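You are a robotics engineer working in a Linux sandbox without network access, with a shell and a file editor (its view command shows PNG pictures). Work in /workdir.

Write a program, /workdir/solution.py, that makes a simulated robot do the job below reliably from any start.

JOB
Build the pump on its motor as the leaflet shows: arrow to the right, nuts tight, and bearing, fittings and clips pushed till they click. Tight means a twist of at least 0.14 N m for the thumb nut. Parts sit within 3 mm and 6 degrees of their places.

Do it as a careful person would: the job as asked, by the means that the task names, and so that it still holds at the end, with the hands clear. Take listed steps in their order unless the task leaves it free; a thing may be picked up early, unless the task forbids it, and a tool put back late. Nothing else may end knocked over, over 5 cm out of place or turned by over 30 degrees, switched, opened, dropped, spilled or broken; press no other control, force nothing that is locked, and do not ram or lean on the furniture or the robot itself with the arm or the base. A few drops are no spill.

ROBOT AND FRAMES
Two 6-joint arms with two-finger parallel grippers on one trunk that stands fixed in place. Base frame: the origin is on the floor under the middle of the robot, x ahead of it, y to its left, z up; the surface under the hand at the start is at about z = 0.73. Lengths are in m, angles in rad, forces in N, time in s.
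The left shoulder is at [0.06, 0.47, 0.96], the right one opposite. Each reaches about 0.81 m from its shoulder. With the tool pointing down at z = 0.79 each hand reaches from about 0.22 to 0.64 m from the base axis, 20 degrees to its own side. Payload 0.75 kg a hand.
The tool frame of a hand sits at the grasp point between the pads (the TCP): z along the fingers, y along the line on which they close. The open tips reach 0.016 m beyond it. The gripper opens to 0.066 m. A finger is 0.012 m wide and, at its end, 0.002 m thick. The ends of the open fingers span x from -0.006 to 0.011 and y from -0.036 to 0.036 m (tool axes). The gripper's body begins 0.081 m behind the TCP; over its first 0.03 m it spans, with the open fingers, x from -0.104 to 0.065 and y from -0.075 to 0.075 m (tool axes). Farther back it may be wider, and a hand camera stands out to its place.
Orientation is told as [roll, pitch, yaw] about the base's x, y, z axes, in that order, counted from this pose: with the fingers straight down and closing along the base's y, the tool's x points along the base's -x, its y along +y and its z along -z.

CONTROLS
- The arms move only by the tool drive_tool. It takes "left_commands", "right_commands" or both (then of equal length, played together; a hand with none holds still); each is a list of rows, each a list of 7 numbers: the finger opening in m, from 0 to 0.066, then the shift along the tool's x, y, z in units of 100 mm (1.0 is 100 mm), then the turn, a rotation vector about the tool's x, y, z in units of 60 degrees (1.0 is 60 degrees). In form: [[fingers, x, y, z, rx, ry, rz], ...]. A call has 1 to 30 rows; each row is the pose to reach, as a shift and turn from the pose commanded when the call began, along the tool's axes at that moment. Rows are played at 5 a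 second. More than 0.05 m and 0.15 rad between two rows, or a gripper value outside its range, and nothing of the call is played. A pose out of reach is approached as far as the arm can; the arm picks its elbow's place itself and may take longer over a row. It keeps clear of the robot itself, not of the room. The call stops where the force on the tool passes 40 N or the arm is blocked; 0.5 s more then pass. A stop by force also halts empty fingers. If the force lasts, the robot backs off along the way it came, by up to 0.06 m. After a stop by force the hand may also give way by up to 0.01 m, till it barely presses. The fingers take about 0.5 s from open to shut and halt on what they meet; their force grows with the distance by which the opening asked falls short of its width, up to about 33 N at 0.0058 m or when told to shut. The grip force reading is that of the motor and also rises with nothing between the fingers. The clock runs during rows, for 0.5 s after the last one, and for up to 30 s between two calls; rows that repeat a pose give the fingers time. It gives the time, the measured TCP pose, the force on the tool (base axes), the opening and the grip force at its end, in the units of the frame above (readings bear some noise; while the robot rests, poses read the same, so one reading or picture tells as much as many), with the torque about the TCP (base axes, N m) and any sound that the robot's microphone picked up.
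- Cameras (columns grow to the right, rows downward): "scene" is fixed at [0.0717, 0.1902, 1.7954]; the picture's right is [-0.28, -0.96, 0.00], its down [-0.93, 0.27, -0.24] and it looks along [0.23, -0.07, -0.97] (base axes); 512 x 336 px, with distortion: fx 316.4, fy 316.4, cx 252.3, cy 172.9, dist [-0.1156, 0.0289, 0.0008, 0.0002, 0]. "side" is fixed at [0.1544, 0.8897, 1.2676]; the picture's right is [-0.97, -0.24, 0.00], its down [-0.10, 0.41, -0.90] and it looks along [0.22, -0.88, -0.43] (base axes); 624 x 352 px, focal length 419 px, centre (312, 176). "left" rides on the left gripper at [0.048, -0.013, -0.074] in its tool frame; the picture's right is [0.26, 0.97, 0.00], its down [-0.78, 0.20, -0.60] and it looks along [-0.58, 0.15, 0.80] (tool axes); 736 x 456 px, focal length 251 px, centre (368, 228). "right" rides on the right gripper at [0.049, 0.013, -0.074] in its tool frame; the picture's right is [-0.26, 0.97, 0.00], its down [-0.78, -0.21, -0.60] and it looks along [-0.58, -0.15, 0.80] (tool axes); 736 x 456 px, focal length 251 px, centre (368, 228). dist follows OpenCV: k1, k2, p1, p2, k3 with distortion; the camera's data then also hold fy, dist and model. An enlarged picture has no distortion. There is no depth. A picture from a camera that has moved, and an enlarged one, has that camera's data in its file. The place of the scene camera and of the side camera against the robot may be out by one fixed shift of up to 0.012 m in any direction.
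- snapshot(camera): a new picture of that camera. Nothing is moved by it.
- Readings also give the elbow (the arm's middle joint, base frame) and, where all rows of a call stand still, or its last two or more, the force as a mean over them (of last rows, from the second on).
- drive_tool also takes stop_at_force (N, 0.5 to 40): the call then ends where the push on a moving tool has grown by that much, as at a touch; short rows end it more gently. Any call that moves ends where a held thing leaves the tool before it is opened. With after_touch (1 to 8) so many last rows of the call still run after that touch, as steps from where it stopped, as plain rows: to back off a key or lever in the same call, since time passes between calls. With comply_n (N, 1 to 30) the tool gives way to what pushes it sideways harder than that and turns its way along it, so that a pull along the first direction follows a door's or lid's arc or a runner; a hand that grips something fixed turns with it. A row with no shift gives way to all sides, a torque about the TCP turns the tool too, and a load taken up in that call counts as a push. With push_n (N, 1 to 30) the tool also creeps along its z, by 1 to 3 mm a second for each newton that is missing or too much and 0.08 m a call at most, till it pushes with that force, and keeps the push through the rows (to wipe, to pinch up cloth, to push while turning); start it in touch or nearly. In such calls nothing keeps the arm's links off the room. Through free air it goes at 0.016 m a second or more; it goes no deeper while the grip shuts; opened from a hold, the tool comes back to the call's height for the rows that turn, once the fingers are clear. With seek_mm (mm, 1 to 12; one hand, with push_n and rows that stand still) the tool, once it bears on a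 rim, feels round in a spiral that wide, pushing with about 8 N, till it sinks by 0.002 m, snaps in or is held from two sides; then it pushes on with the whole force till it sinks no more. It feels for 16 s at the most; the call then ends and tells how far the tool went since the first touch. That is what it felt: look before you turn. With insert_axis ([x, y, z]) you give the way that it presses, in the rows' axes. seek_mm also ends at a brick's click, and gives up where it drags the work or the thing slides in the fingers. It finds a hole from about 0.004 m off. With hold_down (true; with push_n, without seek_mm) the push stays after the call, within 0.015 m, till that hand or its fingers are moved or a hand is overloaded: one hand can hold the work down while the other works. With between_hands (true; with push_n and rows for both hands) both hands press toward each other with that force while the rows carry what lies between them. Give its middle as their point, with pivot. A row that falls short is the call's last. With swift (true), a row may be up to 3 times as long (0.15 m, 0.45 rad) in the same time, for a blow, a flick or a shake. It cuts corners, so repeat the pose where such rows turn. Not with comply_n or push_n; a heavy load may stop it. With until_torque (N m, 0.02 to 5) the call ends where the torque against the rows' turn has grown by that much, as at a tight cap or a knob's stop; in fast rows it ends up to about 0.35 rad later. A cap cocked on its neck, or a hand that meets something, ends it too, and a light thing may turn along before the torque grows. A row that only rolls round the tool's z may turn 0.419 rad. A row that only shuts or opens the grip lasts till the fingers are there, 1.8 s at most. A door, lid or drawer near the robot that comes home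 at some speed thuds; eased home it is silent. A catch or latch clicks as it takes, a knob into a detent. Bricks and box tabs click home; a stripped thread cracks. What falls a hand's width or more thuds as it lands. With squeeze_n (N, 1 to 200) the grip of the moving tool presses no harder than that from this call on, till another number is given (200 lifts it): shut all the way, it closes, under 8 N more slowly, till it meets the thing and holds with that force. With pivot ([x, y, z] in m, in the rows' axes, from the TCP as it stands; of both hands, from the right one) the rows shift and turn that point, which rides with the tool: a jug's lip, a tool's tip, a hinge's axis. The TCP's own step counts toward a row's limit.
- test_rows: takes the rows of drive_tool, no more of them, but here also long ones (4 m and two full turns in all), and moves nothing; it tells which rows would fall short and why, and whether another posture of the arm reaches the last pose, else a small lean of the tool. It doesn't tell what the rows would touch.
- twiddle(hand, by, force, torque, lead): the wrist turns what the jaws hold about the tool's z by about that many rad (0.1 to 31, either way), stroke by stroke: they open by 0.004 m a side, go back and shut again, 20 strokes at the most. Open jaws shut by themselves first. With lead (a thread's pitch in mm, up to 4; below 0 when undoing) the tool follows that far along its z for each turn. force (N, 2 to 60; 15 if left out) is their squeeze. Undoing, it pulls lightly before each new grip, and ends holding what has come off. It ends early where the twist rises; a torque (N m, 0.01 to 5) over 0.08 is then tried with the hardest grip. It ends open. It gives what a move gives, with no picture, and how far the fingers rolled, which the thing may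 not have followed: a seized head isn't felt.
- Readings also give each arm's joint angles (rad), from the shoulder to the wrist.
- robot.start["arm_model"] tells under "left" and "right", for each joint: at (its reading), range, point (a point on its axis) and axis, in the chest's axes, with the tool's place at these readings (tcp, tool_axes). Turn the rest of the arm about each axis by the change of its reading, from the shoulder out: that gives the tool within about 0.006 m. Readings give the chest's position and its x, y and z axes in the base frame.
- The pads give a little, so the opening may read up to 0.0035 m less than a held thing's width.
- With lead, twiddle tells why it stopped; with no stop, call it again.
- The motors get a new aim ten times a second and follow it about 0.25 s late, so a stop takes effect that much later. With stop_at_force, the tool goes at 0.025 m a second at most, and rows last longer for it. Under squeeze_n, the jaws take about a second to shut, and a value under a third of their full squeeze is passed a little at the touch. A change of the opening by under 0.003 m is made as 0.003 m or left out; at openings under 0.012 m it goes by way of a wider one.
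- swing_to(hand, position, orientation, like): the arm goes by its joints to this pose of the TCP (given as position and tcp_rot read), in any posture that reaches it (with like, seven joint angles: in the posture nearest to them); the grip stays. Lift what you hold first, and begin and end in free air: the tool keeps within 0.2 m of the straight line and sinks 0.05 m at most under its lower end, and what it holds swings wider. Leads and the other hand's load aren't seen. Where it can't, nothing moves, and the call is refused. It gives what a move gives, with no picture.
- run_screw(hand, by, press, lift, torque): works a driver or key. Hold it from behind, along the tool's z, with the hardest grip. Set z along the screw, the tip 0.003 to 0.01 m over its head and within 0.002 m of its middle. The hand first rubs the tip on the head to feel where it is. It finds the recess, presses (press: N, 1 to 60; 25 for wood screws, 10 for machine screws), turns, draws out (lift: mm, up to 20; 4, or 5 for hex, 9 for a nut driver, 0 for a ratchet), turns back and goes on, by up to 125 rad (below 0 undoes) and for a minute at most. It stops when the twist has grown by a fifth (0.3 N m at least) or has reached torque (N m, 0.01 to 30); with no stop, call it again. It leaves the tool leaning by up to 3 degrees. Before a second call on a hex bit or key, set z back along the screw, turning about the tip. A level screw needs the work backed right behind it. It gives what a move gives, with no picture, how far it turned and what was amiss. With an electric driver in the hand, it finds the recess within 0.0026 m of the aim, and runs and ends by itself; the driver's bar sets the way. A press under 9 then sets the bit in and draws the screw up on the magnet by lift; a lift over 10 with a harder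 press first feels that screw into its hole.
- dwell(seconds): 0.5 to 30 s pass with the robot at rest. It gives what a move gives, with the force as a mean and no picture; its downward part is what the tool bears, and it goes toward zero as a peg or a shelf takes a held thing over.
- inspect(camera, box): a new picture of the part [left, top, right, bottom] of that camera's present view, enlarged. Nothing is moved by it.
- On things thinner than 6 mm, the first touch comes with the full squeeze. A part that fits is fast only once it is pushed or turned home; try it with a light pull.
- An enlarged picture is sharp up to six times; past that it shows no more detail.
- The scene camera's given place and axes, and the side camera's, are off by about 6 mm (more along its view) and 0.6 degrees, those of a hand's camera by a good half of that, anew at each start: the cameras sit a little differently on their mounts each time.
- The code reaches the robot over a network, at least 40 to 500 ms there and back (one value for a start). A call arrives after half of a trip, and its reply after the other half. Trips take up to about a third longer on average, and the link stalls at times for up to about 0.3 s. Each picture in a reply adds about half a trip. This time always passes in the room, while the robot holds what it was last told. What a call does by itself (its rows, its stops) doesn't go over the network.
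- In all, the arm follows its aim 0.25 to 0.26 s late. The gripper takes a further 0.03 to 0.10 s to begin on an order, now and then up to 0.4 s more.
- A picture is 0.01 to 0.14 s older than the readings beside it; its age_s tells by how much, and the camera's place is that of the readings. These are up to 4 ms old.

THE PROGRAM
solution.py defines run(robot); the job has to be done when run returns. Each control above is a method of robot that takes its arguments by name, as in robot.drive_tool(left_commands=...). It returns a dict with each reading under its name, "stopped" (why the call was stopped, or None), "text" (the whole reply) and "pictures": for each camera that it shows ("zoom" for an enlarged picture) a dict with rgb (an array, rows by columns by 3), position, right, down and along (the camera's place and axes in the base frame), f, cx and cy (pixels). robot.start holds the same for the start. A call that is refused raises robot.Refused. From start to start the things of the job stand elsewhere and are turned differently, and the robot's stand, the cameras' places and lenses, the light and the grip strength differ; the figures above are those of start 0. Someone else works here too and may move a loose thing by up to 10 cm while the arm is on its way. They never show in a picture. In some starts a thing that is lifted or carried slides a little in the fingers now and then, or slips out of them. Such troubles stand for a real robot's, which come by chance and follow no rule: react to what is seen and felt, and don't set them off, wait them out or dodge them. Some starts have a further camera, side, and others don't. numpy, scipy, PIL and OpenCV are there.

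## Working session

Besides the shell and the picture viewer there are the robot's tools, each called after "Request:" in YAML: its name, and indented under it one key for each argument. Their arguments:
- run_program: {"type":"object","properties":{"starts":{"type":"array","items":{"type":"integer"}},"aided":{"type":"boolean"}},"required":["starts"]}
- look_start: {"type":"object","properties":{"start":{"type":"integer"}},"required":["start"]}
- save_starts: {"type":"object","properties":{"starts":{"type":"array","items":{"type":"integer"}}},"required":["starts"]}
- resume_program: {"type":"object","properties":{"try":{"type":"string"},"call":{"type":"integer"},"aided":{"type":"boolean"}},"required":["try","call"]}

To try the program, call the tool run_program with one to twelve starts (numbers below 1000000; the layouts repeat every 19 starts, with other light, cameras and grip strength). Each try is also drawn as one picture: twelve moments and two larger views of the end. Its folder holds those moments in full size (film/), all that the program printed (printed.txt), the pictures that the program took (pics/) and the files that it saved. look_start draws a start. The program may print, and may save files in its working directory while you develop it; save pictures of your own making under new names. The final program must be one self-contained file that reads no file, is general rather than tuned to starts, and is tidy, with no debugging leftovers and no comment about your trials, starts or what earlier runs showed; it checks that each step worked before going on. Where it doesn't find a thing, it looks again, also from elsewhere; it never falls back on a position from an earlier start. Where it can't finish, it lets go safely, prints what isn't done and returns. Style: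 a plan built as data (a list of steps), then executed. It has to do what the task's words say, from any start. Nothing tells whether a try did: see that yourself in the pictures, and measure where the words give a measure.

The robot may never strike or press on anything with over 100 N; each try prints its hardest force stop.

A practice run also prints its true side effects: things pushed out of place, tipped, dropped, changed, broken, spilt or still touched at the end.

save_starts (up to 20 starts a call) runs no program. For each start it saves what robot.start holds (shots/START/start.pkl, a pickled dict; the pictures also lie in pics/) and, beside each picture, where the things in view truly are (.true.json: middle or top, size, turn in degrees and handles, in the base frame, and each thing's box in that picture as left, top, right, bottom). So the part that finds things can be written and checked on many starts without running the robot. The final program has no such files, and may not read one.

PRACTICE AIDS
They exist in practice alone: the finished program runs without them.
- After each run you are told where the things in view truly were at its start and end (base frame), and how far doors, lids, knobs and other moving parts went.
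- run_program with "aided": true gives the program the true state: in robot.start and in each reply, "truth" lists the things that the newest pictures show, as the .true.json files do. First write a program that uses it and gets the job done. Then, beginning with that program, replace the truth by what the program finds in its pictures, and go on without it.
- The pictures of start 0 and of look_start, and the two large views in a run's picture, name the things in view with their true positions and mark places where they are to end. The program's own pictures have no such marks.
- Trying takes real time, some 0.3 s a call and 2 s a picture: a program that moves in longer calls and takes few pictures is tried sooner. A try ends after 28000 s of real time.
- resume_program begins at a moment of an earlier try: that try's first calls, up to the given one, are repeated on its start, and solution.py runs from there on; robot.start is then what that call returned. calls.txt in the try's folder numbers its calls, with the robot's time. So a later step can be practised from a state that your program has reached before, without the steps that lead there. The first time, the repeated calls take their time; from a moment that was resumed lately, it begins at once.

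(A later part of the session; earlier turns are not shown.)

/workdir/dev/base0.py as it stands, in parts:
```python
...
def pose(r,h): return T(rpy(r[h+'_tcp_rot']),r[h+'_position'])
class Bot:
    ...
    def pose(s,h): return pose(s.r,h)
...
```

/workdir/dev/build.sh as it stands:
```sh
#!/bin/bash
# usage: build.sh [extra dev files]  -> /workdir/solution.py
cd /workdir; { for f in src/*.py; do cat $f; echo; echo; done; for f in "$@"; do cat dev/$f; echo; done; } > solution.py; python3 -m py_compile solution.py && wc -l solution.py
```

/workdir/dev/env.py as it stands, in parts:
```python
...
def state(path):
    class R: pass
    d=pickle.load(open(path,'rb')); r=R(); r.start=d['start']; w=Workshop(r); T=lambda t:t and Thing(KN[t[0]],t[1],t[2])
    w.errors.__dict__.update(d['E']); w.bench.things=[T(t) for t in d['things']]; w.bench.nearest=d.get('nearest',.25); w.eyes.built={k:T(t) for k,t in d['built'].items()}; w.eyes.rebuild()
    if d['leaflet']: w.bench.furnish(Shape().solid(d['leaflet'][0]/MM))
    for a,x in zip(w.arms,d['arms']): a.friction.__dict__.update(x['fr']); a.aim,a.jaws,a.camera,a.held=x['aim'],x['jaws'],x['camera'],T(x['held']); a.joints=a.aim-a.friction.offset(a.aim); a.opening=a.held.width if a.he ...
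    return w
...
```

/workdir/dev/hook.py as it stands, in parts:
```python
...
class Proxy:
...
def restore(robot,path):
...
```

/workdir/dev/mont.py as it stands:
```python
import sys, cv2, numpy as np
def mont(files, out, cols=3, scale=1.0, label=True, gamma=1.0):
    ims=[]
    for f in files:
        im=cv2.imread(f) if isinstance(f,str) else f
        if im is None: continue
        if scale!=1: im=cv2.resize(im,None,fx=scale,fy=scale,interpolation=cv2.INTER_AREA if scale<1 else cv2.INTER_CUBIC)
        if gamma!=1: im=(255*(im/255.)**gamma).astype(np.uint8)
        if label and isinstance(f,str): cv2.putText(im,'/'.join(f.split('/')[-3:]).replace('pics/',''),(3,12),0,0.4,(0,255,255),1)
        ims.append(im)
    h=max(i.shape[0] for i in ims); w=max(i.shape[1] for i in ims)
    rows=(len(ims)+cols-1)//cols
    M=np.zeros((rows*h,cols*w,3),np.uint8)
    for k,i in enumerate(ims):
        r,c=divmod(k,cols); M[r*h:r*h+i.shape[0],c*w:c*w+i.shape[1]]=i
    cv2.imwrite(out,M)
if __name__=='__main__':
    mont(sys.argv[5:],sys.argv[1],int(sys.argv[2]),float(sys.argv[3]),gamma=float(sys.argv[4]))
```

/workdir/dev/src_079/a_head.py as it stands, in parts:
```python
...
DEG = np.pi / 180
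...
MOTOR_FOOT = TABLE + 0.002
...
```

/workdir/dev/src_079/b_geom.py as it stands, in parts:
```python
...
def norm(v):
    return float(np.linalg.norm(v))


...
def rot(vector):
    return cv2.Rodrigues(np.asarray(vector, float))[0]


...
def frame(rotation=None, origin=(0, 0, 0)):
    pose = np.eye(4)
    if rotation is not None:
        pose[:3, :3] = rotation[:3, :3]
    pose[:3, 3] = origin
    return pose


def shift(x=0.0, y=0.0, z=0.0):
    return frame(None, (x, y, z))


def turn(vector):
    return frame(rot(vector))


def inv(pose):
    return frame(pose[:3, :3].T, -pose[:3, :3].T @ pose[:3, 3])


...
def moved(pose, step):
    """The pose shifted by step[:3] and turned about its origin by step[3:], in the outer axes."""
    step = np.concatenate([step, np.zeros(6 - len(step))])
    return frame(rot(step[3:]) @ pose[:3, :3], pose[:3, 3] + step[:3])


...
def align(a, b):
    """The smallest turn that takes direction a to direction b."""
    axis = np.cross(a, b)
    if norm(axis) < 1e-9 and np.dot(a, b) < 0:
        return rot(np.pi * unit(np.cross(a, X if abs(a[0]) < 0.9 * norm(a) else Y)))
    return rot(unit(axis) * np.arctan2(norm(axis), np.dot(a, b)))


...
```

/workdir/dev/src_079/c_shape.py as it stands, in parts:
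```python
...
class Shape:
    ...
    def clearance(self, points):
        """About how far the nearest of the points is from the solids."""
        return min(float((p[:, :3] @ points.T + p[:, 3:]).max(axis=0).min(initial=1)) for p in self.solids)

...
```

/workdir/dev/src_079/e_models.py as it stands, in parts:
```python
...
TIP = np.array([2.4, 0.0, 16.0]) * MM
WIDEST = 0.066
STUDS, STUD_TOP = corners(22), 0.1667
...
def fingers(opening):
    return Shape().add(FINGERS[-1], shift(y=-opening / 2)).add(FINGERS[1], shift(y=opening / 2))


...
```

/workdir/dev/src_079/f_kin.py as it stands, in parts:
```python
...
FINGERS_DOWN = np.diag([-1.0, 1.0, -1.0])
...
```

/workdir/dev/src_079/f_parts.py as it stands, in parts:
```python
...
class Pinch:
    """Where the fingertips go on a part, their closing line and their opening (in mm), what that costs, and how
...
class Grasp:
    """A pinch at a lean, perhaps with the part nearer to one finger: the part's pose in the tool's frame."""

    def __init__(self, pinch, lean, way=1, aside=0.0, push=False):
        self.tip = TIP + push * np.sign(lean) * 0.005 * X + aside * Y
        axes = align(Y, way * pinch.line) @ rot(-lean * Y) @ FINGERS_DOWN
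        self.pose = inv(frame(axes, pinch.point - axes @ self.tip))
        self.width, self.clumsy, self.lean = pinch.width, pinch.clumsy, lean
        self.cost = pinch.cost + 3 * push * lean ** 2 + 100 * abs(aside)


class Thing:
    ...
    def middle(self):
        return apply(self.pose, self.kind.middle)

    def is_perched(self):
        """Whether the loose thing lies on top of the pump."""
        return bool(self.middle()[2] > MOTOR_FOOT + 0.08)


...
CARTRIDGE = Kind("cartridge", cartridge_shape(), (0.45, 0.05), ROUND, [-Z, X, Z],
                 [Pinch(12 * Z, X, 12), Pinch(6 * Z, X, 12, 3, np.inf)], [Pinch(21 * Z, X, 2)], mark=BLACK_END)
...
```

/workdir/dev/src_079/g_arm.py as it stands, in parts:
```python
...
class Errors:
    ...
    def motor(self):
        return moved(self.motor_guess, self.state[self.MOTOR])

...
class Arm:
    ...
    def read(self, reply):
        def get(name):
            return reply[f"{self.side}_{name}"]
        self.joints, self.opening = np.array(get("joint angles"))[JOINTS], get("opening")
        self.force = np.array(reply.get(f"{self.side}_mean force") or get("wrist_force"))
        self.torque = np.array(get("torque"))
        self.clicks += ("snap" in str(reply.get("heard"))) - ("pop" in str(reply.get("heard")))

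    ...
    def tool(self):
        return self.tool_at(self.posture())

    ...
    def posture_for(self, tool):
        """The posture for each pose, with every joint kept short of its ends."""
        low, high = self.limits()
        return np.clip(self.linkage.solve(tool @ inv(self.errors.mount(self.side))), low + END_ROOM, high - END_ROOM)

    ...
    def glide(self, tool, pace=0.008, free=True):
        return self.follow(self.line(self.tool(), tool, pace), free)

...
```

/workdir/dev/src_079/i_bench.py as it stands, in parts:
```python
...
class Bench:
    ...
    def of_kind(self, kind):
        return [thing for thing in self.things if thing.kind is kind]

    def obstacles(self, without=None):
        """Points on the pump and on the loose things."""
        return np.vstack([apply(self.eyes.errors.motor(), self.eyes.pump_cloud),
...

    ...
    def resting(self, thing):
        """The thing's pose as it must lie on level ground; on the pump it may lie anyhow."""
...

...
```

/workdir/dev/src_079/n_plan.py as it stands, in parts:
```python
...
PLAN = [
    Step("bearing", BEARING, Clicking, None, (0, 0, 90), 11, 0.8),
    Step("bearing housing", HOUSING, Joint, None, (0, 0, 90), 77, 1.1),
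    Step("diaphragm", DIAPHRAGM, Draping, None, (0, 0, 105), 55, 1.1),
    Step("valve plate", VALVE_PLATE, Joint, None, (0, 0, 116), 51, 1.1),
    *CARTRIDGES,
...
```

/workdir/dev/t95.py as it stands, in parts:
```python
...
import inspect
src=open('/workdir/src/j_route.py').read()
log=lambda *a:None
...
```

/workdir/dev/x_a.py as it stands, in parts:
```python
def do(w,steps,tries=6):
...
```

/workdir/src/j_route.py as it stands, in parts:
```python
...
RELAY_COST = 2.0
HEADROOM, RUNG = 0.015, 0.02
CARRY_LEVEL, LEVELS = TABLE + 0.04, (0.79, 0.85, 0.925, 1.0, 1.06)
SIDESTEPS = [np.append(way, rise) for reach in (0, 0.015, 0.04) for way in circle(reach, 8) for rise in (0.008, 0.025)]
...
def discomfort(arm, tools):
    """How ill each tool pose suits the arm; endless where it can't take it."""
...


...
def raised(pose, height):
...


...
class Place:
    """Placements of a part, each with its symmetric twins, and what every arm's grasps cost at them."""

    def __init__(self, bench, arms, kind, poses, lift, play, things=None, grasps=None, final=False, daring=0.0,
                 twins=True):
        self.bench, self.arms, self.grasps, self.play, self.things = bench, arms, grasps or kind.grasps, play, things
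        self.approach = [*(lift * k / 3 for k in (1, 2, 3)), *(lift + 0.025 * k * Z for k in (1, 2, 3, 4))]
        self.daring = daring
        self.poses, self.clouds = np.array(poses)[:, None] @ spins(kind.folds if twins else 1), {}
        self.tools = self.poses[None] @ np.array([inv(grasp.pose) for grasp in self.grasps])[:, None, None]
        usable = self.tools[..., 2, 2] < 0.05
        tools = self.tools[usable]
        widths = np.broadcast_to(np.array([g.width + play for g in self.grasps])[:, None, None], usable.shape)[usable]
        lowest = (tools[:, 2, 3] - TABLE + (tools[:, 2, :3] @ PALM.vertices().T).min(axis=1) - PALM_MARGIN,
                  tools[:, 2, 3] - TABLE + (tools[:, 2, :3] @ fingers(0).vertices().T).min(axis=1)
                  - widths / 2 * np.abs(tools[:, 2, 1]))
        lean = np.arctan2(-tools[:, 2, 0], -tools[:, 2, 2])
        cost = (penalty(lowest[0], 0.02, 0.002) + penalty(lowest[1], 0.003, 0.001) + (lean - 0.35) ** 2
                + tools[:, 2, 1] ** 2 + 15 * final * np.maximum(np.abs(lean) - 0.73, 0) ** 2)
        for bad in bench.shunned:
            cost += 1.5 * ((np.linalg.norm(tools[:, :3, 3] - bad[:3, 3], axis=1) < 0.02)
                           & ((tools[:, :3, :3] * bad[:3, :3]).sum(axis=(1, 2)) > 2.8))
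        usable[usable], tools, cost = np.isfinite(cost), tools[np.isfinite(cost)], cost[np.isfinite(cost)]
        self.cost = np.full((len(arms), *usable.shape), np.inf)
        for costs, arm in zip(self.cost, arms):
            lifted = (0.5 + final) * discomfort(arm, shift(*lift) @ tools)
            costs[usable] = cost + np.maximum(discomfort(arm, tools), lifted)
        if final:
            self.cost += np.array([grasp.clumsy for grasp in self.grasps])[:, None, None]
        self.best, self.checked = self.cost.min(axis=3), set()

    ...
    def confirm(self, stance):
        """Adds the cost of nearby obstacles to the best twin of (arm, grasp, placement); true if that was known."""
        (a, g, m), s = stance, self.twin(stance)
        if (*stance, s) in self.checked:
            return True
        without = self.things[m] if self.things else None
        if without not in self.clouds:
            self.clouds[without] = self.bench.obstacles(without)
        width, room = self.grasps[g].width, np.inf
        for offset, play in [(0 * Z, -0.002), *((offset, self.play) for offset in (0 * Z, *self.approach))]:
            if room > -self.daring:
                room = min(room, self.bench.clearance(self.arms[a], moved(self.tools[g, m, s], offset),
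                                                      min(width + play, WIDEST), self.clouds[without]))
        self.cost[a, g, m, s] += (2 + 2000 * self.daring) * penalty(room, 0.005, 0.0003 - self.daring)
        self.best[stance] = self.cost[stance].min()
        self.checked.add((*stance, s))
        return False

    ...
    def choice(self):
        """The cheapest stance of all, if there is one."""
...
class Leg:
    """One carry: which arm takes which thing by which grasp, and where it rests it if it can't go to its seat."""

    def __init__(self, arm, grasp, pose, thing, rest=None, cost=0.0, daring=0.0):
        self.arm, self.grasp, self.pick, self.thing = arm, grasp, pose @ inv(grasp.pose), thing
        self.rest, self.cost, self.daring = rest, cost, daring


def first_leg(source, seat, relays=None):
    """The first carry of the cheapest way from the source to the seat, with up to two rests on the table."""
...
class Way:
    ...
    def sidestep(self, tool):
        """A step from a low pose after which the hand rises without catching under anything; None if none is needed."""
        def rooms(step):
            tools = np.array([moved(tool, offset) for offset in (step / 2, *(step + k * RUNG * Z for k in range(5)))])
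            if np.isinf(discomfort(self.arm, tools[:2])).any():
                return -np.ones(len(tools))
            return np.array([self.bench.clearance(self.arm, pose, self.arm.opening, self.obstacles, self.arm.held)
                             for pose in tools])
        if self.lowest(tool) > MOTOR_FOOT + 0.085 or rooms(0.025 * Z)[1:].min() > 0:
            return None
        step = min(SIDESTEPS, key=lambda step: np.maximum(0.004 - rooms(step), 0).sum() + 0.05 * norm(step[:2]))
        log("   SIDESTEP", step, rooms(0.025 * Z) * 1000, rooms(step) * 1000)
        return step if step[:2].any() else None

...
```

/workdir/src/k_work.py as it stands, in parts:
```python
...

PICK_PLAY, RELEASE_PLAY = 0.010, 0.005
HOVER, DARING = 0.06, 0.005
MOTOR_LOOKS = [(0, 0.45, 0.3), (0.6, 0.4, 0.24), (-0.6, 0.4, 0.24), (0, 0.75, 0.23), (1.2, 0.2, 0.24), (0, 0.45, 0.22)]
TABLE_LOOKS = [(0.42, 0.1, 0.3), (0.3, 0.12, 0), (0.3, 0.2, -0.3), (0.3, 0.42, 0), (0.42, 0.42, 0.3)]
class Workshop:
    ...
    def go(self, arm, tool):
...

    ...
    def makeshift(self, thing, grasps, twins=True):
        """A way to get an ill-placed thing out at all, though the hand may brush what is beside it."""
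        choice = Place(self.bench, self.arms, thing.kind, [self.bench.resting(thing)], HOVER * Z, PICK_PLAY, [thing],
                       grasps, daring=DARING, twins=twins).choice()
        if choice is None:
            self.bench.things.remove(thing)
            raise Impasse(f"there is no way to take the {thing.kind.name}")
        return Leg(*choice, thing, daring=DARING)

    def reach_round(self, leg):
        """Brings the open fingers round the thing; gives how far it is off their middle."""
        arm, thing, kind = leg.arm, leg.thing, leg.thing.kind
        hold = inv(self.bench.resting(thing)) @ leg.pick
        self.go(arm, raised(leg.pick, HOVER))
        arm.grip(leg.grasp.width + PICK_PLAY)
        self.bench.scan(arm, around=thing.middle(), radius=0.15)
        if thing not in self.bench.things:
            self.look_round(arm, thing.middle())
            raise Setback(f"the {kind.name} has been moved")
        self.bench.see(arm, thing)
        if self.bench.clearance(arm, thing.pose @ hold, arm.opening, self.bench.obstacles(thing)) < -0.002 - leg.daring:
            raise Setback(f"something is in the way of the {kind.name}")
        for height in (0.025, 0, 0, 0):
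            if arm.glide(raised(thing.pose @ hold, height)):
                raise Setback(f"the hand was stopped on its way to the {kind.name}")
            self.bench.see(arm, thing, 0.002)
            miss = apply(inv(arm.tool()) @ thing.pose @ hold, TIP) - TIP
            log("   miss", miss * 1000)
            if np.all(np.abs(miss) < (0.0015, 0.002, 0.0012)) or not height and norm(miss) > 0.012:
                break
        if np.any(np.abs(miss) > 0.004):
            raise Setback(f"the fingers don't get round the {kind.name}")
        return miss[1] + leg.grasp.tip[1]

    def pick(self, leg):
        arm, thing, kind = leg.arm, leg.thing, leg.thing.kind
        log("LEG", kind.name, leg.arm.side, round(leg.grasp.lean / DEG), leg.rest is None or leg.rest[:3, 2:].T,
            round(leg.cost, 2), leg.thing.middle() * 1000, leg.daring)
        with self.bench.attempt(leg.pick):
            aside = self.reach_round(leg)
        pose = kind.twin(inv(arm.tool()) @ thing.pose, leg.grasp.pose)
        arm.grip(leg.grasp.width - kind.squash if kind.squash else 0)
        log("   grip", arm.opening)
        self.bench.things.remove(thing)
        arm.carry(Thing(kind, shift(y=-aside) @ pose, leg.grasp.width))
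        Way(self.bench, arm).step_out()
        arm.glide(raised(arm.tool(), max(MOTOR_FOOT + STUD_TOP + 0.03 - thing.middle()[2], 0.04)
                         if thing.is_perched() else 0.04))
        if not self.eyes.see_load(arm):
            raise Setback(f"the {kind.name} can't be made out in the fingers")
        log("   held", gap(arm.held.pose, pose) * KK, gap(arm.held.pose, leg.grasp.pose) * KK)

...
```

Request:
resume_program:
  try: "079_start53"
  call: 441
  aided: true

```text
start 53: the program ran to its end; ended at 898 s after 98 calls; force stops 4, the hardest at 43 N; side effects: none; picture: runs/081_start53/film.png
truly, at the start (base frame, m): bearing housing middle [0.333, -0.119, 0.741], turned 80.0 degrees; pump diaphragm middle [0.654, -0.39, 0.735], turned -88.0 degrees; valve plate middle [0.667, 0.196, 0.736], turned 155.0 degrees; valve cartridge middle [0.36, -0.024, 0.739], turned -173.0 degrees; valve cartridge middle [0.544, -0.166, 0.749], turned 5.0 degrees; valve cartridge middle [0.441, -0.101, 0.739], turned -62.0 degrees; valve cartridge middle [0.324, 0.156, 0.739], turned -132.0 degrees; pump cover middle [0.391, -0.562, 0.745], turned -124.0 degrees; drive bearing middle [0.302, -0.048, 0.737], turned 118.0 degrees; thumb nut middle [0.36, -0.259, 0.737], turned 48.0 degrees; thumb nut middle [0.326, -0.385, 0.737], turned 95.0 degrees; thumb nut middle [0.613, -0.307, 0.737], turned 62.0 degrees; thumb nut middle [0.551, -0.357, 0.737], turned -125.0 degrees; port fitting middle [0.437, 0.215, 0.742], turned 90.0 degrees; port clip middle [0.5, -0.374, 0.737], turned -22.0 degrees; port fitting middle [0.407, -0.379, 0.742], turned 115.0 degrees
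truly, at the end (base frame, m): bearing housing middle [0.509, -0.201, 0.833], turned 90.0 degrees; pump diaphragm middle [0.509, -0.201, 0.842], turned -90.0 degrees; valve plate middle [0.51, -0.2, 0.88], turned 90.0 degrees; valve cartridge middle [0.525, -0.201, 0.889], turned -129.0 degrees; valve cartridge middle [0.544, -0.166, 0.749], turned 5.0 degrees; valve cartridge middle [0.508, -0.185, 0.891], turned -92.0 degrees; valve cartridge middle [0.509, -0.216, 0.886], turned 179.0 degrees; pump cover middle [0.391, -0.562, 0.745], turned -124.0 degrees; drive bearing middle [0.51, -0.2, 0.829], turned 123.0 degrees; thumb nut middle [0.36, -0.259, 0.737], turned 48.0 degrees; thumb nut middle [0.326, -0.385, 0.737], turned 95.0 degrees; thumb nut middle [0.613, -0.307, 0.737], turned 62.0 degrees; thumb nut middle [0.551, -0.357, 0.737], turned -125.0 degrees; port fitting middle [0.437, 0.215, 0.742], turned 90.0 degrees; port clip middle [0.5, -0.374, 0.737], turned -22.0 degrees; port fitting middle [0.407, -0.379, 0.742], turned 115.0 degrees
```

```bash
cd /workdir; for r in 080_start54 081_start53; do grep -v -e "patch" -e "      \[(" -e "sight" -e " s=0\.[0-9]" -e load -e scan -e mark runs/$r/out.txt | cut -c1-180 | head -50; done
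```

```text
[162 134s] STEP bearing housing
[168 142s] LEG bearing housing right 22 True 0.22 [ 207.79 -123.05  742.32] 0.0
[181 157s]    miss [ 8.74  0.23 22.95]
[183 159s]    miss [-0.38 -1.2  -0.5 ]
[184 160s]    grip 0.0574
[184 160s]    SIDESTEP [0.01 0.   0.01] [  7.63  -4.74  -9.99 -10.02 -10.02  -7.28] [ 7.6  11.6   5.01  4.98  4.98  4.98]
[187 165s]    held [-0.05  1.3  -0.1  -0.35 -0.05  0.05] [-0.46  0.11 -0.59 -0.33 -0.26  0.17]
[190 173s]    J [-0.3  0.2 90.8 -0.  -0.1 -0.1] F [-1. -0. -1.] [([0.41, -0.1, 0.923], 0.0, 0)]
[192 176s]    J [-0.5  0.  81.3  0.1  0.1  0.3] F [ 2.  0. -2.] [([0.411, -0.1, 0.914], 0.0, 0)]
[194 178s]    J [ 0.2 -0.1 71.8 -0.1 -0.1  0. ] F [ 1.  1. -1.] [([0.41, -0.099, 0.904], 0.0, 0)]
[196 182s]    J [-0.5  0.5 10.9  0.2  0.1 -0. ] F [ 1.  1. -2.] [([0.41, -0.1, 0.843], 0.0, 0)]
[198 185s]    J [ 0.  -0.6  0.7 -0.1 -0.  -0.2] F [ 0. -0.  0.] [([0.41, -0.099, 0.833], 0.0, 0)]
[201 188s]    CHECK bearing housing [-0.09  0.2   0.96 -0.    0.   -0.22]
[202 188s] zoom 28 done
[202 188s] SAVED bearing_housing call 202 clock None
[441 397s] STEP cartridge 4
[441 407s] LEG cartridge right 49 True 0.0 [ 541.99 -164.61  748.55] 0.005
[441 408s]    SIDESTEP [0.03 0.03 0.01] [-4.   -3.54 -1.66 -1.    1.45 13.43] [ 7.03  7.83 21.01 28.14 33.35 38.56]
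[442 414s]    ROBOT drive_tool stopped in row 8 (right hand): the force on the tool passed its limit at 42 N (the readings are from after the stop); the commanded pose is now the m
[442 414s]    STOP stopped in row 8 (right hand): the force on the tool passed its limit at 42 N (the readings are from after the stop); the commanded pose is now the measured one 
[442 414s] SETBACK the right arm was stopped on its way
[443 415s] zoom 1 setback
[443 415s] SAVED setback1 call 443 clock None
[443 426s] LEG cartridge right 49 True 0.0 [ 541.99 -164.61  748.55] 0.005
[443 427s]    SIDESTEP [0.01 0.01 0.01] [-0.01 -0.26  0.47  3.7   5.75 16.63] [ 4.33  8.83 10.03 12.5  15.69 20.08]
[444 434s]    SIDESTEP [0.03 0.03 0.01] [-4.   -3.5  -1.71 -0.91  1.54 13.43] [ 7.13  7.83 21.01 28.23 33.44 38.65]
[453 445s]    miss [16.54  0.93 26.91]
[455 447s]    miss [ 5.13  1.92 19.65]
[455 447s] SETBACK the fingers don't get round the cartridge
[456 447s] zoom 9 setback
[456 447s] SAVED setback2 call 456 clock None
[457 459s] LEG cartridge right 52 True 0.0 [ 543.06 -164.82  748.81] 0.005
[457 460s]    SIDESTEP [0.01 0.01 0.01] [ 0.88  0.75 -0.24 -0.12  0.1   4.95] [ 5.34 10.02  9.    7.98  8.49 10.49]
[458 468s]    SIDESTEP [0.03 0.03 0.01] [-3.88 -3.08 -2.04 -0.51  1.76 13.51] [ 7.84  9.84 21.44 29.13 33.94 38.75]
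[459 470s]    ROBOT drive_tool stopped in row 7 (right hand): the force on the tool passed its limit at 41 N (the readings are from after the stop); the commanded pose is now the m
[459 470s]    STOP stopped in row 7 (right hand): the force on the tool passed its limit at 41 N (the readings are from after the stop); the commanded pose is now the measured one 
[459 470s] SETBACK the right arm was stopped on its way
[460 470s] zoom 10 setback
[460 470s] SAVED setback3 call 460 clock None
[460 481s] LEG cartridge right 52 True 0.0 [ 543.06 -164.82  748.81] 0.005
[460 482s]    SIDESTEP [0.01 0.01 0.01] [-0.31 -0.22  0.07  3.59  4.49 17.09] [ 4.17  9.06  9.58 12.38 14.63 17.92]
[461 490s]    SIDESTEP [0.03 0.03 0.01] [-3.81 -3.45 -1.8  -0.88  1.39 13.51] [ 7.47  9.84 21.44 28.76 33.57 38.38]
[470 502s]    miss [19.82  0.59 24.19]
[472 504s]    miss [ 8.32  0.78 17.34]
[472 504s] SETBACK the fingers don't get round the cartridge
[473 505s] zoom 18 setback
[473 505s] SAVED setback4 call 473 clock None
[474 515s] LEG cartridge right 52 True 0.0 [ 543.08 -164.61  748.87] 0.005
[474 516s]    SIDESTEP [0.01 0.01 0.01] [ 0.6   0.67 -0.87 -0.93 -0.8   3.59] [ 4.87 10.37  8.84  7.85  8.13 10.27]
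[475 523s]    SIDESTEP [0.03 0.03 0.01] [-3.95 -3.31 -1.95 -0.71  1.56 13.55] [ 7.61  9.81 21.32 28.9  33.71 38.52]
[476 526s]    ROBOT drive_tool stopped in row 8 (right hand): the force on the tool passed its limit at 43 N (the readings are from after the stop); the commanded pose is now the m
[476 526s]    STOP stopped in row 8 (right hand): the force on the tool passed its limit at 43 N (the readings are from after the stop); the commanded pose is now the measured one 
[476 526s] SETBACK the right arm was stopped on its way
[477 526s] zoom 19 setback
[477 526s] SAVED setback5 call 477 clock None
[477 536s] LEG cartridge right 52 True 0.0 [ 543.08 -164.61  748.87] 0.005
[477 537s]    SIDESTEP [0.01 0.01 0.01] [-0.8  -1.34 -1.32 -0.28  2.36  5.1 ] [ 4.32  8.35  7.88  8.44 10.55 13.42]
[478 544s]    SIDESTEP [0.03 0.03 0.01] [-3.95 -3.31 -1.95 -0.71  1.56 13.55] [ 7.61  9.81 21.32 28.9  33.71 38.52]
[487 556s]    miss [16.86  1.23 22.39]
[489 558s]    miss [ 8.8   0.53 16.33]
[489 558s] SETBACK the fingers don't get round the cartridge
[490 559s] zoom 27 setback
[490 559s] SAVED setback6 call 490 clock None
[491 570s] LEG cartridge right 52 True 0.0 [ 542.63 -164.63  748.78] 0.005
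[491 571s]    SIDESTEP [0.01 0.01 0.01] [ 0.39  0.28 -1.06 -1.12 -0.98  3.26] [ 4.74 10.1   8.5   7.62  7.88 10.07]
```

```bash
cd /workdir; ls -d runs/*_start15 runs/*_start34 runs/*_start16 runs/*_start35; for d in runs/*_start15 runs/*_start34; do echo $d; grep -h -A6 "LEG cartridge.* 74[6-9]\." $d/out.txt | grep -e LEG -e miss | cut -c1-160 | head -5;  grep -c SETBACK $d/out.txt; done; echo; grep -h "LEG.* 0.005$" runs/0[4-7]*/out.txt | cut -d']' -f2- | cut -c1-120 | head -20; grep -l "LEG.* 0.005$" runs/0[4-7]*/out.txt; python3 - <<'E'
import glob,json
for s in range(19):
    out={}
    for f in glob.glob(f'/workdir/shots/{s}/pics/*.true.json'):
        for t in json.load(open(f))['things']: out[(t['name'],tuple(t['centre']))]=t
    print(s,[(t['name'],t['centre'],t['tilt']) for t in out.values() if t['centre'][2]>.7455 or t['name']=='valve cartridge' and t['tilt']>5])
E
```

```text
runs/037_start15
runs/037_start16
runs/046_start34
runs/055_start35
runs/037_start15
0
runs/046_start34
[415 796s] LEG cartridge right 45 True 0.0 [ 542.05 -165.97  747.58] 0.005
6

 LEG cartridge right 45 True 0.0 [ 542.05 -165.97  747.58] 0.005
 LEG cartridge right -98 True 0.0 [572.13 -98.95 733.57] 0.005
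 LEG diaphragm right 26 True 0.0 [507.79   6.6  889.22] 0.005
 LEG diaphragm right 15 True 0.0 [506.31   5.67 890.75] 0.005
 LEG clip right 139 True 0.0 [ 386.42 -205.05  735.08] 0.005
 LEG cartridge left 11 True 0.0 [556.93 104.53 738.81] 0.005
 LEG cartridge right -176 True 0.0 [462.43 -63.94 859.83] 0.005
 LEG cartridge right 38 True 0.0 [460.63 -33.38 863.84] 0.005
 LEG cartridge right 11 True 0.0 [461.16 -64.38 861.9 ] 0.005
 LEG cartridge right 26 True 0.0 [476.65 -48.57 862.65] 0.005
 LEG cartridge right 22 True 0.0 [460.52 -33.74 864.2 ] 0.005
 LEG clip right -165 True 0.0 [308.88  74.47 747.17] 0.005
 LEG clip right -165 True 0.0 [293.9   -3.74 746.54] 0.005
 LEG clip right -165 True 0.0 [294.46  -1.58 747.56] 0.005
 LEG clip right -165 True 0.0 [293.93  -1.05 746.73] 0.005
 LEG clip right -165 True 0.0 [295.01  -1.6  747.12] 0.005
 LEG clip right -165 True 0.0 [293.24  -0.31 748.  ] 0.005
 LEG clip right -165 True 0.0 [294.49  -0.26 747.51] 0.005
 LEG clip right -165 True 0.0 [294.9   -0.2  747.21] 0.005
 LEG clip right -165 True 0.0 [294.11   0.34 748.07] 0.005
runs/046_start34/out.txt
runs/049_start23/out.txt
runs/050_start26/out.txt
runs/050_start31/out.txt
runs/051_start24/out.txt
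runs/055_start38/out.txt
runs/057_start39/out.txt
runs/057_start45/out.txt
runs/057_start50/out.txt
runs/076_start51/out.txt
runs/078_start51/out.txt
runs/079_start53/out.txt
runs/079_start64/out.txt
0 [('valve cartridge', [0.386, -0.007, 0.736], 90)]
1 [('valve cartridge', [0.392, 0.136, 0.736], 90)]
2 []
3 [('valve cartridge', [0.328, 0.303, 0.736], 90)]
4 []
5 []
6 []
7 []
8 []
9 []
10 [('valve cartridge', [0.372, 0.173, 0.748], 0)]
11 []
12 [('valve cartridge', [0.374, 0.346, 0.736], 90)]
13 []
14 []
15 [('valve cartridge', [0.544, -0.166, 0.749], 0)]
16 [('valve cartridge', [0.419, -0.045, 0.749], 0)]
17 []
18 [('port clip', [0.488, -0.351, 0.747], 0)]
```

```bash
cd /workdir; PYTHONPATH=. python3 - <<'E'
from dev.ed import *
sub('src/j_route.py','''    """Placements of a part, each with its symmetric twins, and what every arm's grasps cost at them."""
''','''    """Placements of a part, each with its symmetric twins, and what every arm's grasps cost at them. The hand
    leaves by the step `lift`, or with None back along its fingers."""
''')
sub('src/j_route.py','''        self.approach = [*(lift * k / 3 for k in (1, 2, 3)), *(lift + 0.025 * k * Z for k in (1, 2, 3, 4))]
        self.daring = daring
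''','''        self.lift, self.daring = lift, daring
''')
sub('src/j_route.py','''        for costs, arm in zip(self.cost, arms):
            lifted = (0.5 + final) * discomfort(arm, shift(*lift) @ tools)
            costs[usable] = cost + np.maximum(discomfort(arm, tools), lifted)
''','''        lifted = tools @ shift(z=-HOVER) if lift is None else shift(*lift) @ tools
        for costs, arm in zip(self.cost, arms):
            costs[usable] = cost + np.maximum(discomfort(arm, tools), (0.5 + final) * discomfort(arm, lifted))
''')
sub('src/j_route.py','''        width, room = self.grasps[g].width, np.inf
        for offset, play in [(0 * Z, -0.002), *((offset, self.play) for offset in (0 * Z, *self.approach))]:
            if room > -self.daring:
                room = min(room, self.bench.clearance(self.arms[a], moved(self.tools[g, m, s], offset),
                                                      min(width + play, WIDEST), self.clouds[without]))
''','''        tool, width, room = self.tools[g, m, s], self.grasps[g].width, np.inf
        lift = -HOVER * tool[:3, 2] if self.lift is None else self.lift
        approach = [*(lift * k / 3 for k in range(4)), *(lift + 0.025 * k * Z for k in range(1, 5))]
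        for offset, play in [(0 * Z, -0.002), *((offset, self.play) for offset in approach)]:
            if room > -self.daring:
                room = min(room, self.bench.clearance(self.arms[a], moved(tool, offset), min(width + play, WIDEST),
                                                      self.clouds[without]))
''')
sub('src/j_route.py','''    """One carry: which arm takes which thing by which grasp, and where it rests it if it can't go to its seat."""

    def __init__(self, arm, grasp, pose, thing, rest=None, cost=0.0, daring=0.0):
        self.arm, self.grasp, self.pick, self.thing = arm, grasp, pose @ inv(grasp.pose), thing
        self.rest, self.cost, self.daring = rest, cost, daring
''','''    """One carry: which arm takes which thing by which grasp, and where it rests it if it can't go to its seat.
    In a tight spot on the table the hand comes and goes along its fingers, else from above."""

    def __init__(self, arm, grasp, pose, thing, rest=None, cost=0.0, daring=0.0):
        self.arm, self.grasp, self.pick, self.thing = arm, grasp, pose @ inv(grasp.pose), thing
        self.rest, self.cost, self.daring = rest, cost, daring
        self.back = -self.pick[:3, 2] if daring and not thing.is_perched() else Z
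''')
sub('src/j_route.py','HEADROOM, RUNG = 0.015, 0.02','HEADROOM, RUNG, HOVER = 0.015, 0.02, 0.06')
sub('src/j_route.py','rooms(0.025 * Z)[1:].min() > 0:','rooms(0.025 * Z)[1:].min() > 0.002:')
sub('src/j_route.py','''        step = min(SIDESTEPS, key=lambda step: np.maximum(0.004 - rooms(step), 0).sum() + 0.05 * norm(step[:2]))
''','''        step = min([*SIDESTEPS, -0.05 * tool[:3, 2]],
                   key=lambda step: np.maximum(0.005 - rooms(step), 0).sum() + 0.05 * norm(step[:2]))
''')
sub('src/k_work.py','''PICK_PLAY, RELEASE_PLAY = 0.010, 0.005
HOVER, DARING = 0.06, 0.005
''','''PICK_PLAY, RELEASE_PLAY, DARING = 0.010, 0.005, 0.005
''')
sub('src/k_work.py','''[self.bench.resting(thing)], HOVER * Z, PICK_PLAY, [thing],
                       grasps, daring=DARING, twins=twins).choice()''','''[self.bench.resting(thing)],
                       HOVER * Z if thing.is_perched() else None, PICK_PLAY, [thing], grasps, daring=DARING,
                       twins=twins).choice()''')
sub('src/k_work.py','self.go(arm, raised(leg.pick, HOVER))','self.go(arm, moved(leg.pick, HOVER * leg.back))')
sub('src/k_work.py','arm.glide(raised(thing.pose @ hold, height))','arm.glide(moved(thing.pose @ hold, height * leg.back))')
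sub('src/k_work.py','''        arm.glide(raised(arm.tool(), max(MOTOR_FOOT + STUD_TOP + 0.03 - thing.middle()[2], 0.04)
                         if thing.is_perched() else 0.04))
''','''        rise = max(MOTOR_FOOT + STUD_TOP + 0.03 - thing.middle()[2], 0.04) if thing.is_perched() else 0.04
        arm.glide(moved(arm.tool(), rise * leg.back))
''')
E
cat > dev/t100.py <<'E'
exec(open('/workdir/dev/env.py').read())
for f,xy in (('079_start53/state_cartridge_3',(.544,-.166)),):
    w=state(f'/workdir/runs/{f}.pkl'); th=min(w.bench.of_kind(CARTRIDGE),key=lambda t:norm(t.middle()[:2]-xy)); print(th.middle(),w.errors.motor()[:3,3])
    t=time.time(); leg=w.makeshift(th,CARTRIDGE.makeshifts); print(time.time()-t,leg.arm.side,leg.pick.round(3),leg.grasp.lean/DEG,leg.grasp.tip)
    ob=w.bench.obstacles(th)
    print([round(1000*w.bench.clearance(leg.arm,moved(leg.pick,d*leg.back+h*Z),.022,ob),1) for d,h in [(0,0),(.01,0),(.02,0),(.04,0),(.06,0),(.06,.02),(.06,.05),(.06,.08),(.06,.11)]])
    print(discomfort(leg.arm,leg.pick), leg.arm.posture_for(leg.pick))
E
python3 dev/t100.py
```

```text
Traceback (most recent call last):
  File "/workdir/dev/t100.py", line 3, in <module>
    w=state(f'/workdir/runs/{f}.pkl'); th=min(w.bench.of_kind(CARTRIDGE),key=lambda t:norm(t.middle()[:2]-xy)); print(th.middle(),w.errors.motor()[:3,3])
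                                          ~~~^^^^^^^^^^^^^^^^^^^^^^^^^^^^^^^^^^^^^^^^^^^^^^^^^^^^^^^^^^^^^^^^^
ValueError: min() iterable argument is empty
```

```bash
cd /workdir; sed -i 's/state_cartridge_3/state_valve_plate/' dev/t100.py; python3 dev/t100.py; grep -n "SAVED" runs/079_start53/out.txt | sed -n 4,8p
```

```text
[ 0.542 -0.166  0.747] [ 0.509 -0.199  0.732]
7.27486252784729 right [[-0.516  0.684  0.516  0.537]
 [ 0.484  0.729 -0.484 -0.157]
 [-0.707  0.    -0.707  0.765]
 [ 0.     0.     0.     1.   ]] 45.0 [ 0.002 -0.003  0.016]
[-4.0, -1.9, 2.1, 10.1, 17.8, 17.7, 17.9, 25.3, 34.1]
0.21842447546836502 [ 0.829  1.07   1.004 -0.844  1.228  1.947]
364:[224 383s] SAVED diaphragm call 224 clock None
424:[280 472s] SAVED valve_plate call 280 clock None
481:[328 557s] SAVED cartridge_1 call 328 clock None
524:[367 633s] SAVED cartridge_2 call 367 clock None
596:[424 763s] SAVED cartridge_3 call 424 clock None
```

```bash
cd /workdir; cat > dev/x_t.py <<'E'
def run(robot):
    w,_=restore(Proxy(robot),f'/workdir/runs/079_start53/state_setback1.pkl')
    do(w,PLAN[7:8],10)
E
dev/build.sh hook.py x_a.py x_t.py; cat > dev/v.sh <<'E'
#!/bin/bash
# condensed log of the newest run (or of run $1)
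d=$(ls -d /workdir/runs/${1:-[0-9]}* | tail -1); echo $d
grep -v -e "patch" -e "      \[(" -e "sight" -e " s=0\.[0-9]" -e load -e scan -e mark -e zoom -e "   STOP" $d/out.txt | cut -c1-${2:-150} | head -${3:-50}
E
chmod +x dev/v.sh
```

```text
2652 solution.py
```

Request:
resume_program:
  try: "079_start53"
  call: 441
  aided: true

```text
start 53: the program ran to its end; ended at 931 s after 126 calls; force stops 2, the hardest at 47 N; side effects: none; picture: runs/082_start53/film.png
truly, at the start (base frame, m): bearing housing middle [0.333, -0.119, 0.741], turned 80.0 degrees; pump diaphragm middle [0.654, -0.39, 0.735], turned -88.0 degrees; valve plate middle [0.667, 0.196, 0.736], turned 155.0 degrees; valve cartridge middle [0.36, -0.024, 0.739], turned -173.0 degrees; valve cartridge middle [0.544, -0.166, 0.749], turned 5.0 degrees; valve cartridge middle [0.441, -0.101, 0.739], turned -62.0 degrees; valve cartridge middle [0.324, 0.156, 0.739], turned -132.0 degrees; pump cover middle [0.391, -0.562, 0.745], turned -124.0 degrees; drive bearing middle [0.302, -0.048, 0.737], turned 118.0 degrees; thumb nut middle [0.36, -0.259, 0.737], turned 48.0 degrees; thumb nut middle [0.326, -0.385, 0.737], turned 95.0 degrees; thumb nut middle [0.613, -0.307, 0.737], turned 62.0 degrees; thumb nut middle [0.551, -0.357, 0.737], turned -125.0 degrees; port fitting middle [0.437, 0.215, 0.742], turned 90.0 degrees; port clip middle [0.5, -0.374, 0.737], turned -22.0 degrees; port fitting middle [0.407, -0.379, 0.742], turned 115.0 degrees
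truly, at the end (base frame, m): bearing housing middle [0.509, -0.201, 0.833], turned 90.0 degrees; pump diaphragm middle [0.51, -0.201, 0.842], turned -90.0 degrees; valve plate middle [0.51, -0.2, 0.854], turned 90.0 degrees; valve cartridge middle [0.544, -0.166, 0.749], turned 5.0 degrees; pump cover middle [0.391, -0.562, 0.745], turned -124.0 degrees; thumb nut middle [0.36, -0.259, 0.737], turned 48.0 degrees; thumb nut middle [0.326, -0.385, 0.737], turned 95.0 degrees; thumb nut middle [0.613, -0.307, 0.737], turned 62.0 degrees; thumb nut middle [0.551, -0.357, 0.737], turned -125.0 degrees; port fitting middle [0.437, 0.215, 0.742], turned 90.0 degrees; port clip middle [0.5, -0.374, 0.737], turned -22.0 degrees; port fitting middle [0.407, -0.379, 0.742], turned 115.0 degrees; port clip middle [0.576, -0.489, 0.737], turned -128.0 degrees; pump parts board middle [0.44, 0.07, 0.737], turned -90.0 degrees; leaflet middle [0.808, -0.276, 0.863], turned -89.0 degrees
```

```bash
cd /workdir; dev/v.sh
```

```text
/workdir/runs/082_start53
[441 0s] STEP cartridge 4
[441 11s] LEG cartridge right 49 True 0.0 [ 541.99 -164.61  748.55] 0.005
[441 12s]    SIDESTEP [0.   0.01 0.03] [1.47 1.51 1.16 0.67 0.78 2.45] [ 7.01 13.14 12.61 12.3  12.49 15.59]
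[448 27s]    miss [ 0.11  2.49 24.44]
[450 29s]    miss [-2.81 -3.95  9.13]
[452 31s]    miss [-3.7  -4.33  9.6 ]
[454 32s]    miss [-4.14 -5.05  8.28]
[454 32s] SETBACK the fingers don't get round the cartridge
[455 33s] SAVED setback1 call 455 clock None
[456 44s] LEG cartridge right 52 True 0.0 [ 542.78 -165.48  749.02] 0.005
[456 45s]    SIDESTEP [0.01 0.01 0.03] [1.92 2.11 2.1  1.44 1.93 2.6 ] [ 6.46  8.75 10.2  10.03 10.82 14.03]
[463 59s]    miss [-0.49  1.56 21.27]
[465 61s]    miss [-4.48 -4.24  9.82]
[467 63s]    miss [-4.19 -4.14  8.33]
[469 65s]    miss [-4.74 -4.23  9.32]
[469 65s] SETBACK the fingers don't get round the cartridge
[470 65s] SAVED setback2 call 470 clock None
[471 76s] LEG cartridge right 49 True 0.0 [ 542.57 -165.15  748.93] 0.005
[471 77s]    SIDESTEP [0.01 0.01 0.03] [1.51 3.02 2.72 1.79 2.04 3.08] [ 7.64 11.78 10.98 10.55 10.9  14.9 ]
[478 92s]    miss [ 0.3   0.61 20.28]
[480 94s]    miss [-3.66 -3.96  9.24]
[482 95s]    miss [-4.3  -4.58  9.37]
[484 97s]    miss [-4.5  -5.13  7.79]
[484 97s] SETBACK the fingers don't get round the cartridge
[485 98s] SAVED setback3 call 485 clock None
[486 109s] LEG cartridge right 52 True 0.0 [ 542.89 -165.62  748.94] 0.005
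[487 116s]    ROBOT drive_tool stopped in row 8 (right hand): the force on the tool passed its limit at 41 N (the readings are from after the stop); t
[487 116s] SETBACK the right arm was stopped on its way
[488 117s] SAVED setback4 call 488 clock None
[488 127s] LEG cartridge right 52 True 0.0 [ 542.89 -165.62  748.94] 0.005
[488 128s]    SIDESTEP [0.01 0.01 0.01] [ 0.93  0.84  1.09  4.66  5.95 19.82] [ 5.05  9.12  9.51 13.41 14.81 19.14]
[495 142s]    miss [ 0.24  0.26 23.61]
[497 144s]    miss [-2.87 -4.82  7.16]
[499 146s]    miss [-3.23 -4.94  7.28]
[501 147s]    miss [-2.86 -4.72  7.16]
[501 147s] SETBACK the fingers don't get round the cartridge
[502 148s] SAVED setback5 call 502 clock None
[503 159s] LEG cartridge right 45 True 0.0 [ 542.08 -165.12  748.86] 0.005
[503 160s]    SIDESTEP [0.01 0.01 0.03] [1.57 2.46 2.26 1.36 1.67 2.52] [ 6.89 11.38 10.36 10.17 10.97 14.27]
[512 177s]    miss [ 1.7   1.67 19.65]
[514 179s]    miss [-3.45 -3.11  5.28]
[516 181s]    miss [-4.57 -3.1   5.19]
[518 183s]    miss [-4.6  -3.32  5.83]
[518 183s] SETBACK the fingers don't get round the cartridge
[519 184s] SAVED setback6 call 519 clock None
[520 195s] LEG cartridge right 52 True 0.0 [ 543.33 -165.62  748.98] 0.005
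[520 196s]    SIDESTEP [0.   0.01 0.03] [0.77 1.11 0.97 1.05 1.42 3.05] [ 6.32 11.11 12.42 12.57 13.23 16.1 ]
[527 210s]    miss [ 2.    1.75 21.15]
[529 212s]    miss [-4.05 -4.78  7.54]
[531 214s]    miss [-4.14 -4.56  7.61]
```

```bash
cd /workdir; ls runs/082_start53/pics | head -40 | tr '\n' ' '; sed -n 1,16p runs/082_start53/out.txt | cut -c1-100; ls runs/082_start53/film
```

```text
489_zoom.json 489_zoom.png 493_right.json 493_right.png 494_zoom.json 494_zoom.png 496_zoom.json 496_zoom.png 498_zoom.json 498_zoom.png 500_zoom.json 500_zoom.png 502_zoom.json 502_zoom.png 503_zoom.json 503_zoom.png 509_right.json 509_right.png 510_zoom.json 510_zoom.png 512_zoom.json 512_zoom.png 514_zoom.json 514_zoom.png 516_zoom.json 516_zoom.png 518_zoom.json 518_zoom.png 519_zoom.json 519_zoom.png 525_right.json 525_right.png 526_zoom.json 526_zoom.png 528_zoom.json 528_zoom.png 530_zoom.json 530_zoom.png 532_zoom.json 532_zoom.png [441 0s] STEP cartridge 4
[441 11s] LEG cartridge right 49 True 0.0 [ 541.99 -164.61  748.55] 0.005
[441 12s]    SIDESTEP [0.   0.01 0.03] [1.47 1.51 1.16 0.67 0.78 2.45] [ 7.01 13.14 12.61 12.3  12.4
[445 24s] scan 1 [ 5.04  0.1  -0.3 ]
[445 24s] patch [ 616.97 -285.76  738.  ] 115 [ 0.46 -0.25] []
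[445 24s] patch [ 607.5  -230.38  738.  ] 114 [ 0.35 -0.08] []
[446 25s] sight 2 s=0.69 z=0.9 n=102 [ 541.96 -164.47  739.29]
[446 25s]    mark cartridge 0.91 0.0
[448 27s] sight 3 s=0.67 z=1.2 n=123 [ 543.24 -165.67  739.87]
[448 27s]    mark cartridge 0.81 0.0
[448 27s]    miss [ 0.11  2.49 24.44]
[450 29s] sight 4 s=0.62 z=1.1 n=102 [ 541.65 -164.31  739.27]
[450 29s]    mark cartridge 0.68 0.0
[450 29s]    miss [-2.81 -3.95  9.13]
[452 31s] sight 5 s=0.65 z=1.3 n=122 [ 543.26 -165.81  740.12]
[452 31s]    mark cartridge 0.66 0.0
00_648s.png
01_695s.png
02_695s.png
03_732s.png
04_772s.png
05_772s.png
06_814s.png
07_814s.png
08_867s.png
09_919s.png
10_919s.png
11_931s.png
```

```bash
cd /workdir; p=runs/082_start53; python3 dev/mont.py dev/m.png 3 0.7 0.7 $p/pics/493_right.png $p/pics/496_zoom.png $p/pics/500_zoom.png $p/film/01* $p/film/03* $p/film/06*
```

```text
(no output)
```

View /workdir/dev/m.png

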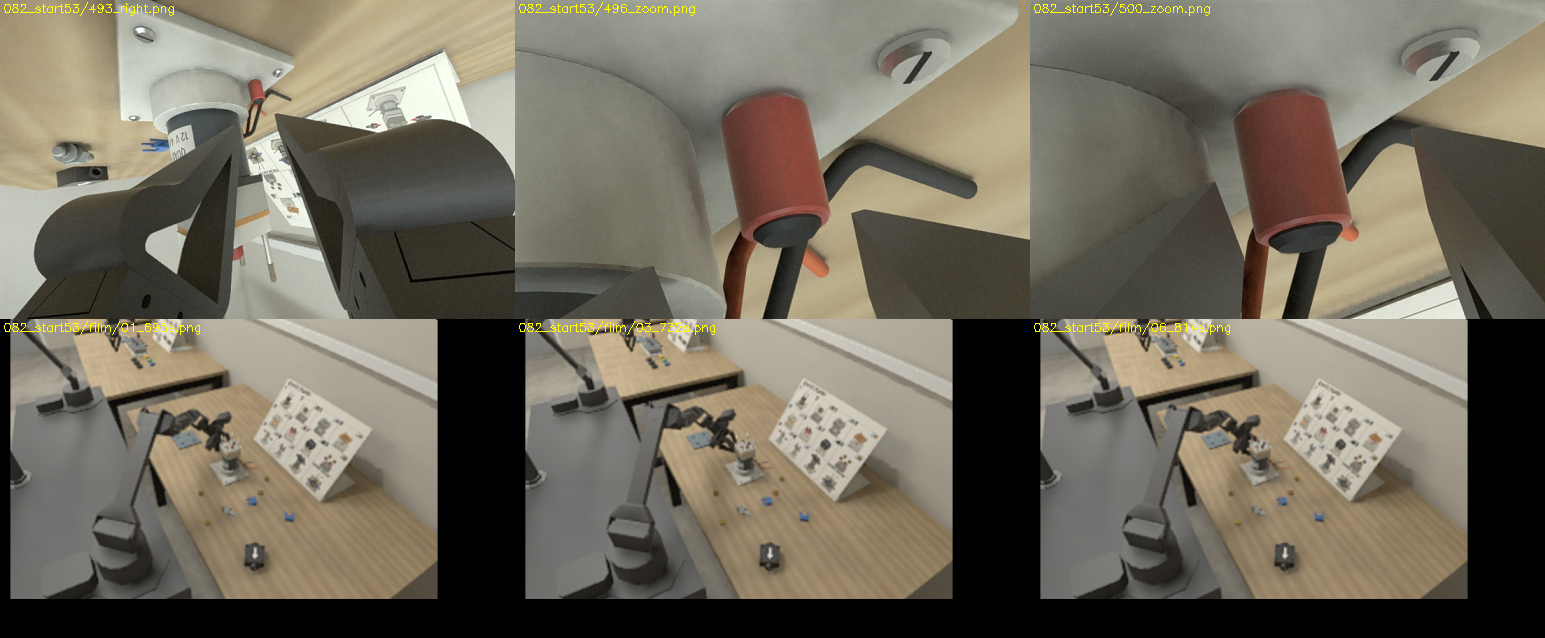

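```bash
cd /workdir; PYTHONPATH=. python3 - <<'E'
from dev.ed import *
sub('src/f_parts.py','''    """A pinch at a lean, perhaps with the part nearer to one finger: the part's pose in the tool's frame."""

    def __init__(self, pinch, lean, way=1, aside=0.0, push=False):
        self.tip = TIP + push * np.sign(lean) * 0.005 * X + aside * Y
        axes = align(Y, way * pinch.line) @ rot(-lean * Y) @ FINGERS_DOWN
        self.pose = inv(frame(axes, pinch.point - axes @ self.tip))
        self.width, self.clumsy, self.lean = pinch.width, pinch.clumsy, lean
        self.cost = pinch.cost + 3 * push * lean ** 2 + 100 * abs(aside)
''','''    """A pinch at a lean: the part's pose in the tool's frame. The part may be nearer to one finger, and askew
    between them, till they shut and `square` it."""

    def __init__(self, pinch, lean, way=1, aside=0.0, skew=0.0, push=False):
        self.tip = TIP + push * np.sign(lean) * 0.005 * X + aside * Y
        axes = align(Y, way * pinch.line) @ rot(-lean * Y) @ FINGERS_DOWN @ rot(skew * X)
        self.pose = inv(frame(axes, pinch.point - axes @ self.tip))
        self.square = shift(*TIP) @ turn(skew * X) @ shift(*-TIP)
        self.width, self.clumsy, self.lean = pinch.width, pinch.clumsy, lean
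        self.cost = pinch.cost + 3 * push * lean ** 2 + 100 * abs(aside) + 3 * abs(skew)
''')
E
cat > dev/t100.py <<'E'
exec(open('/workdir/dev/env.py').read())
for f,xy in (('079_start53/state_valve_plate',(.544,-.166)),):
    w=state(f'/workdir/runs/{f}.pkl'); th=min(w.bench.of_kind(CARTRIDGE),key=lambda t:norm(t.middle()[:2]-xy)); th.pose[:3,3]=w.errors.motor()[:3,3]+(.034,.034,.008)
    for z in (12,14):
      for skew in (0,15,22,30):
        gs=[Grasp(Pinch(z*Z,X,12),l*DEG,1,a,s*skew*DEG) for l in np.arange(-60,61,7.5) for a in (0,-.003,.003) for s in (1,-1)]
        t=time.time()
        try: leg=w.makeshift(th,gs)
        except Setback: print(z,skew,'none'); w.bench.things.append(th); continue
        ob=w.bench.obstacles(th)
        print(z,skew,round(time.time()-t),leg.arm.side,leg.pick[:3,2].round(2),leg.pick[:3,1].round(2),round(leg.grasp.lean/DEG),leg.grasp.tip[1],[round(float(1000*w.bench.clearance(leg.arm,moved(leg.pick,d*leg.back+h*Z),.022,ob)),1) for d,h in [(0,0),(.01,0),(.02,0),(.04,0),(.06,0),(.06,.05)]],discomfort(leg.arm,leg.pick).round(2))
E
python3 dev/t100.py
```

```text
12 0 4 right [ 0.58 -0.54 -0.61] [0.68 0.73 0.  ] 52 0.0 [-3.3, -2.1, 0.3, 11.2, 19.4, 19.8] 0.27
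12 15 3 right [ 0.48 -0.55 -0.68] [ 0.62  0.76 -0.18] 45 0.0 [-3.3, -1.6, 1.3, 13.2, 21.6, 21.1] 0.42
12 22 3 right [ 0.63 -0.53 -0.56] [ 0.5   0.83 -0.23] 52 -0.003 [-3.5, -2.6, 1.0, 9.9, 23.2, 23.8] 0.28
12 30 none
14 0 4 right [ 0.58 -0.54 -0.61] [0.68 0.73 0.  ] 52 0.0 [-3.4, -2.2, 0.7, 11.8, 19.5, 20.0] 0.27
14 15 3 right [ 0.48 -0.55 -0.68] [ 0.62  0.76 -0.18] 45 0.0 [-2.7, -1.0, 2.7, 13.9, 21.8, 21.1] 0.38
14 22 3 right [ 0.63 -0.53 -0.56] [ 0.5   0.83 -0.23] 52 0.0 [-2.5, -1.4, 0.5, 10.7, 22.1, 21.8] 0.28
14 30 none
```

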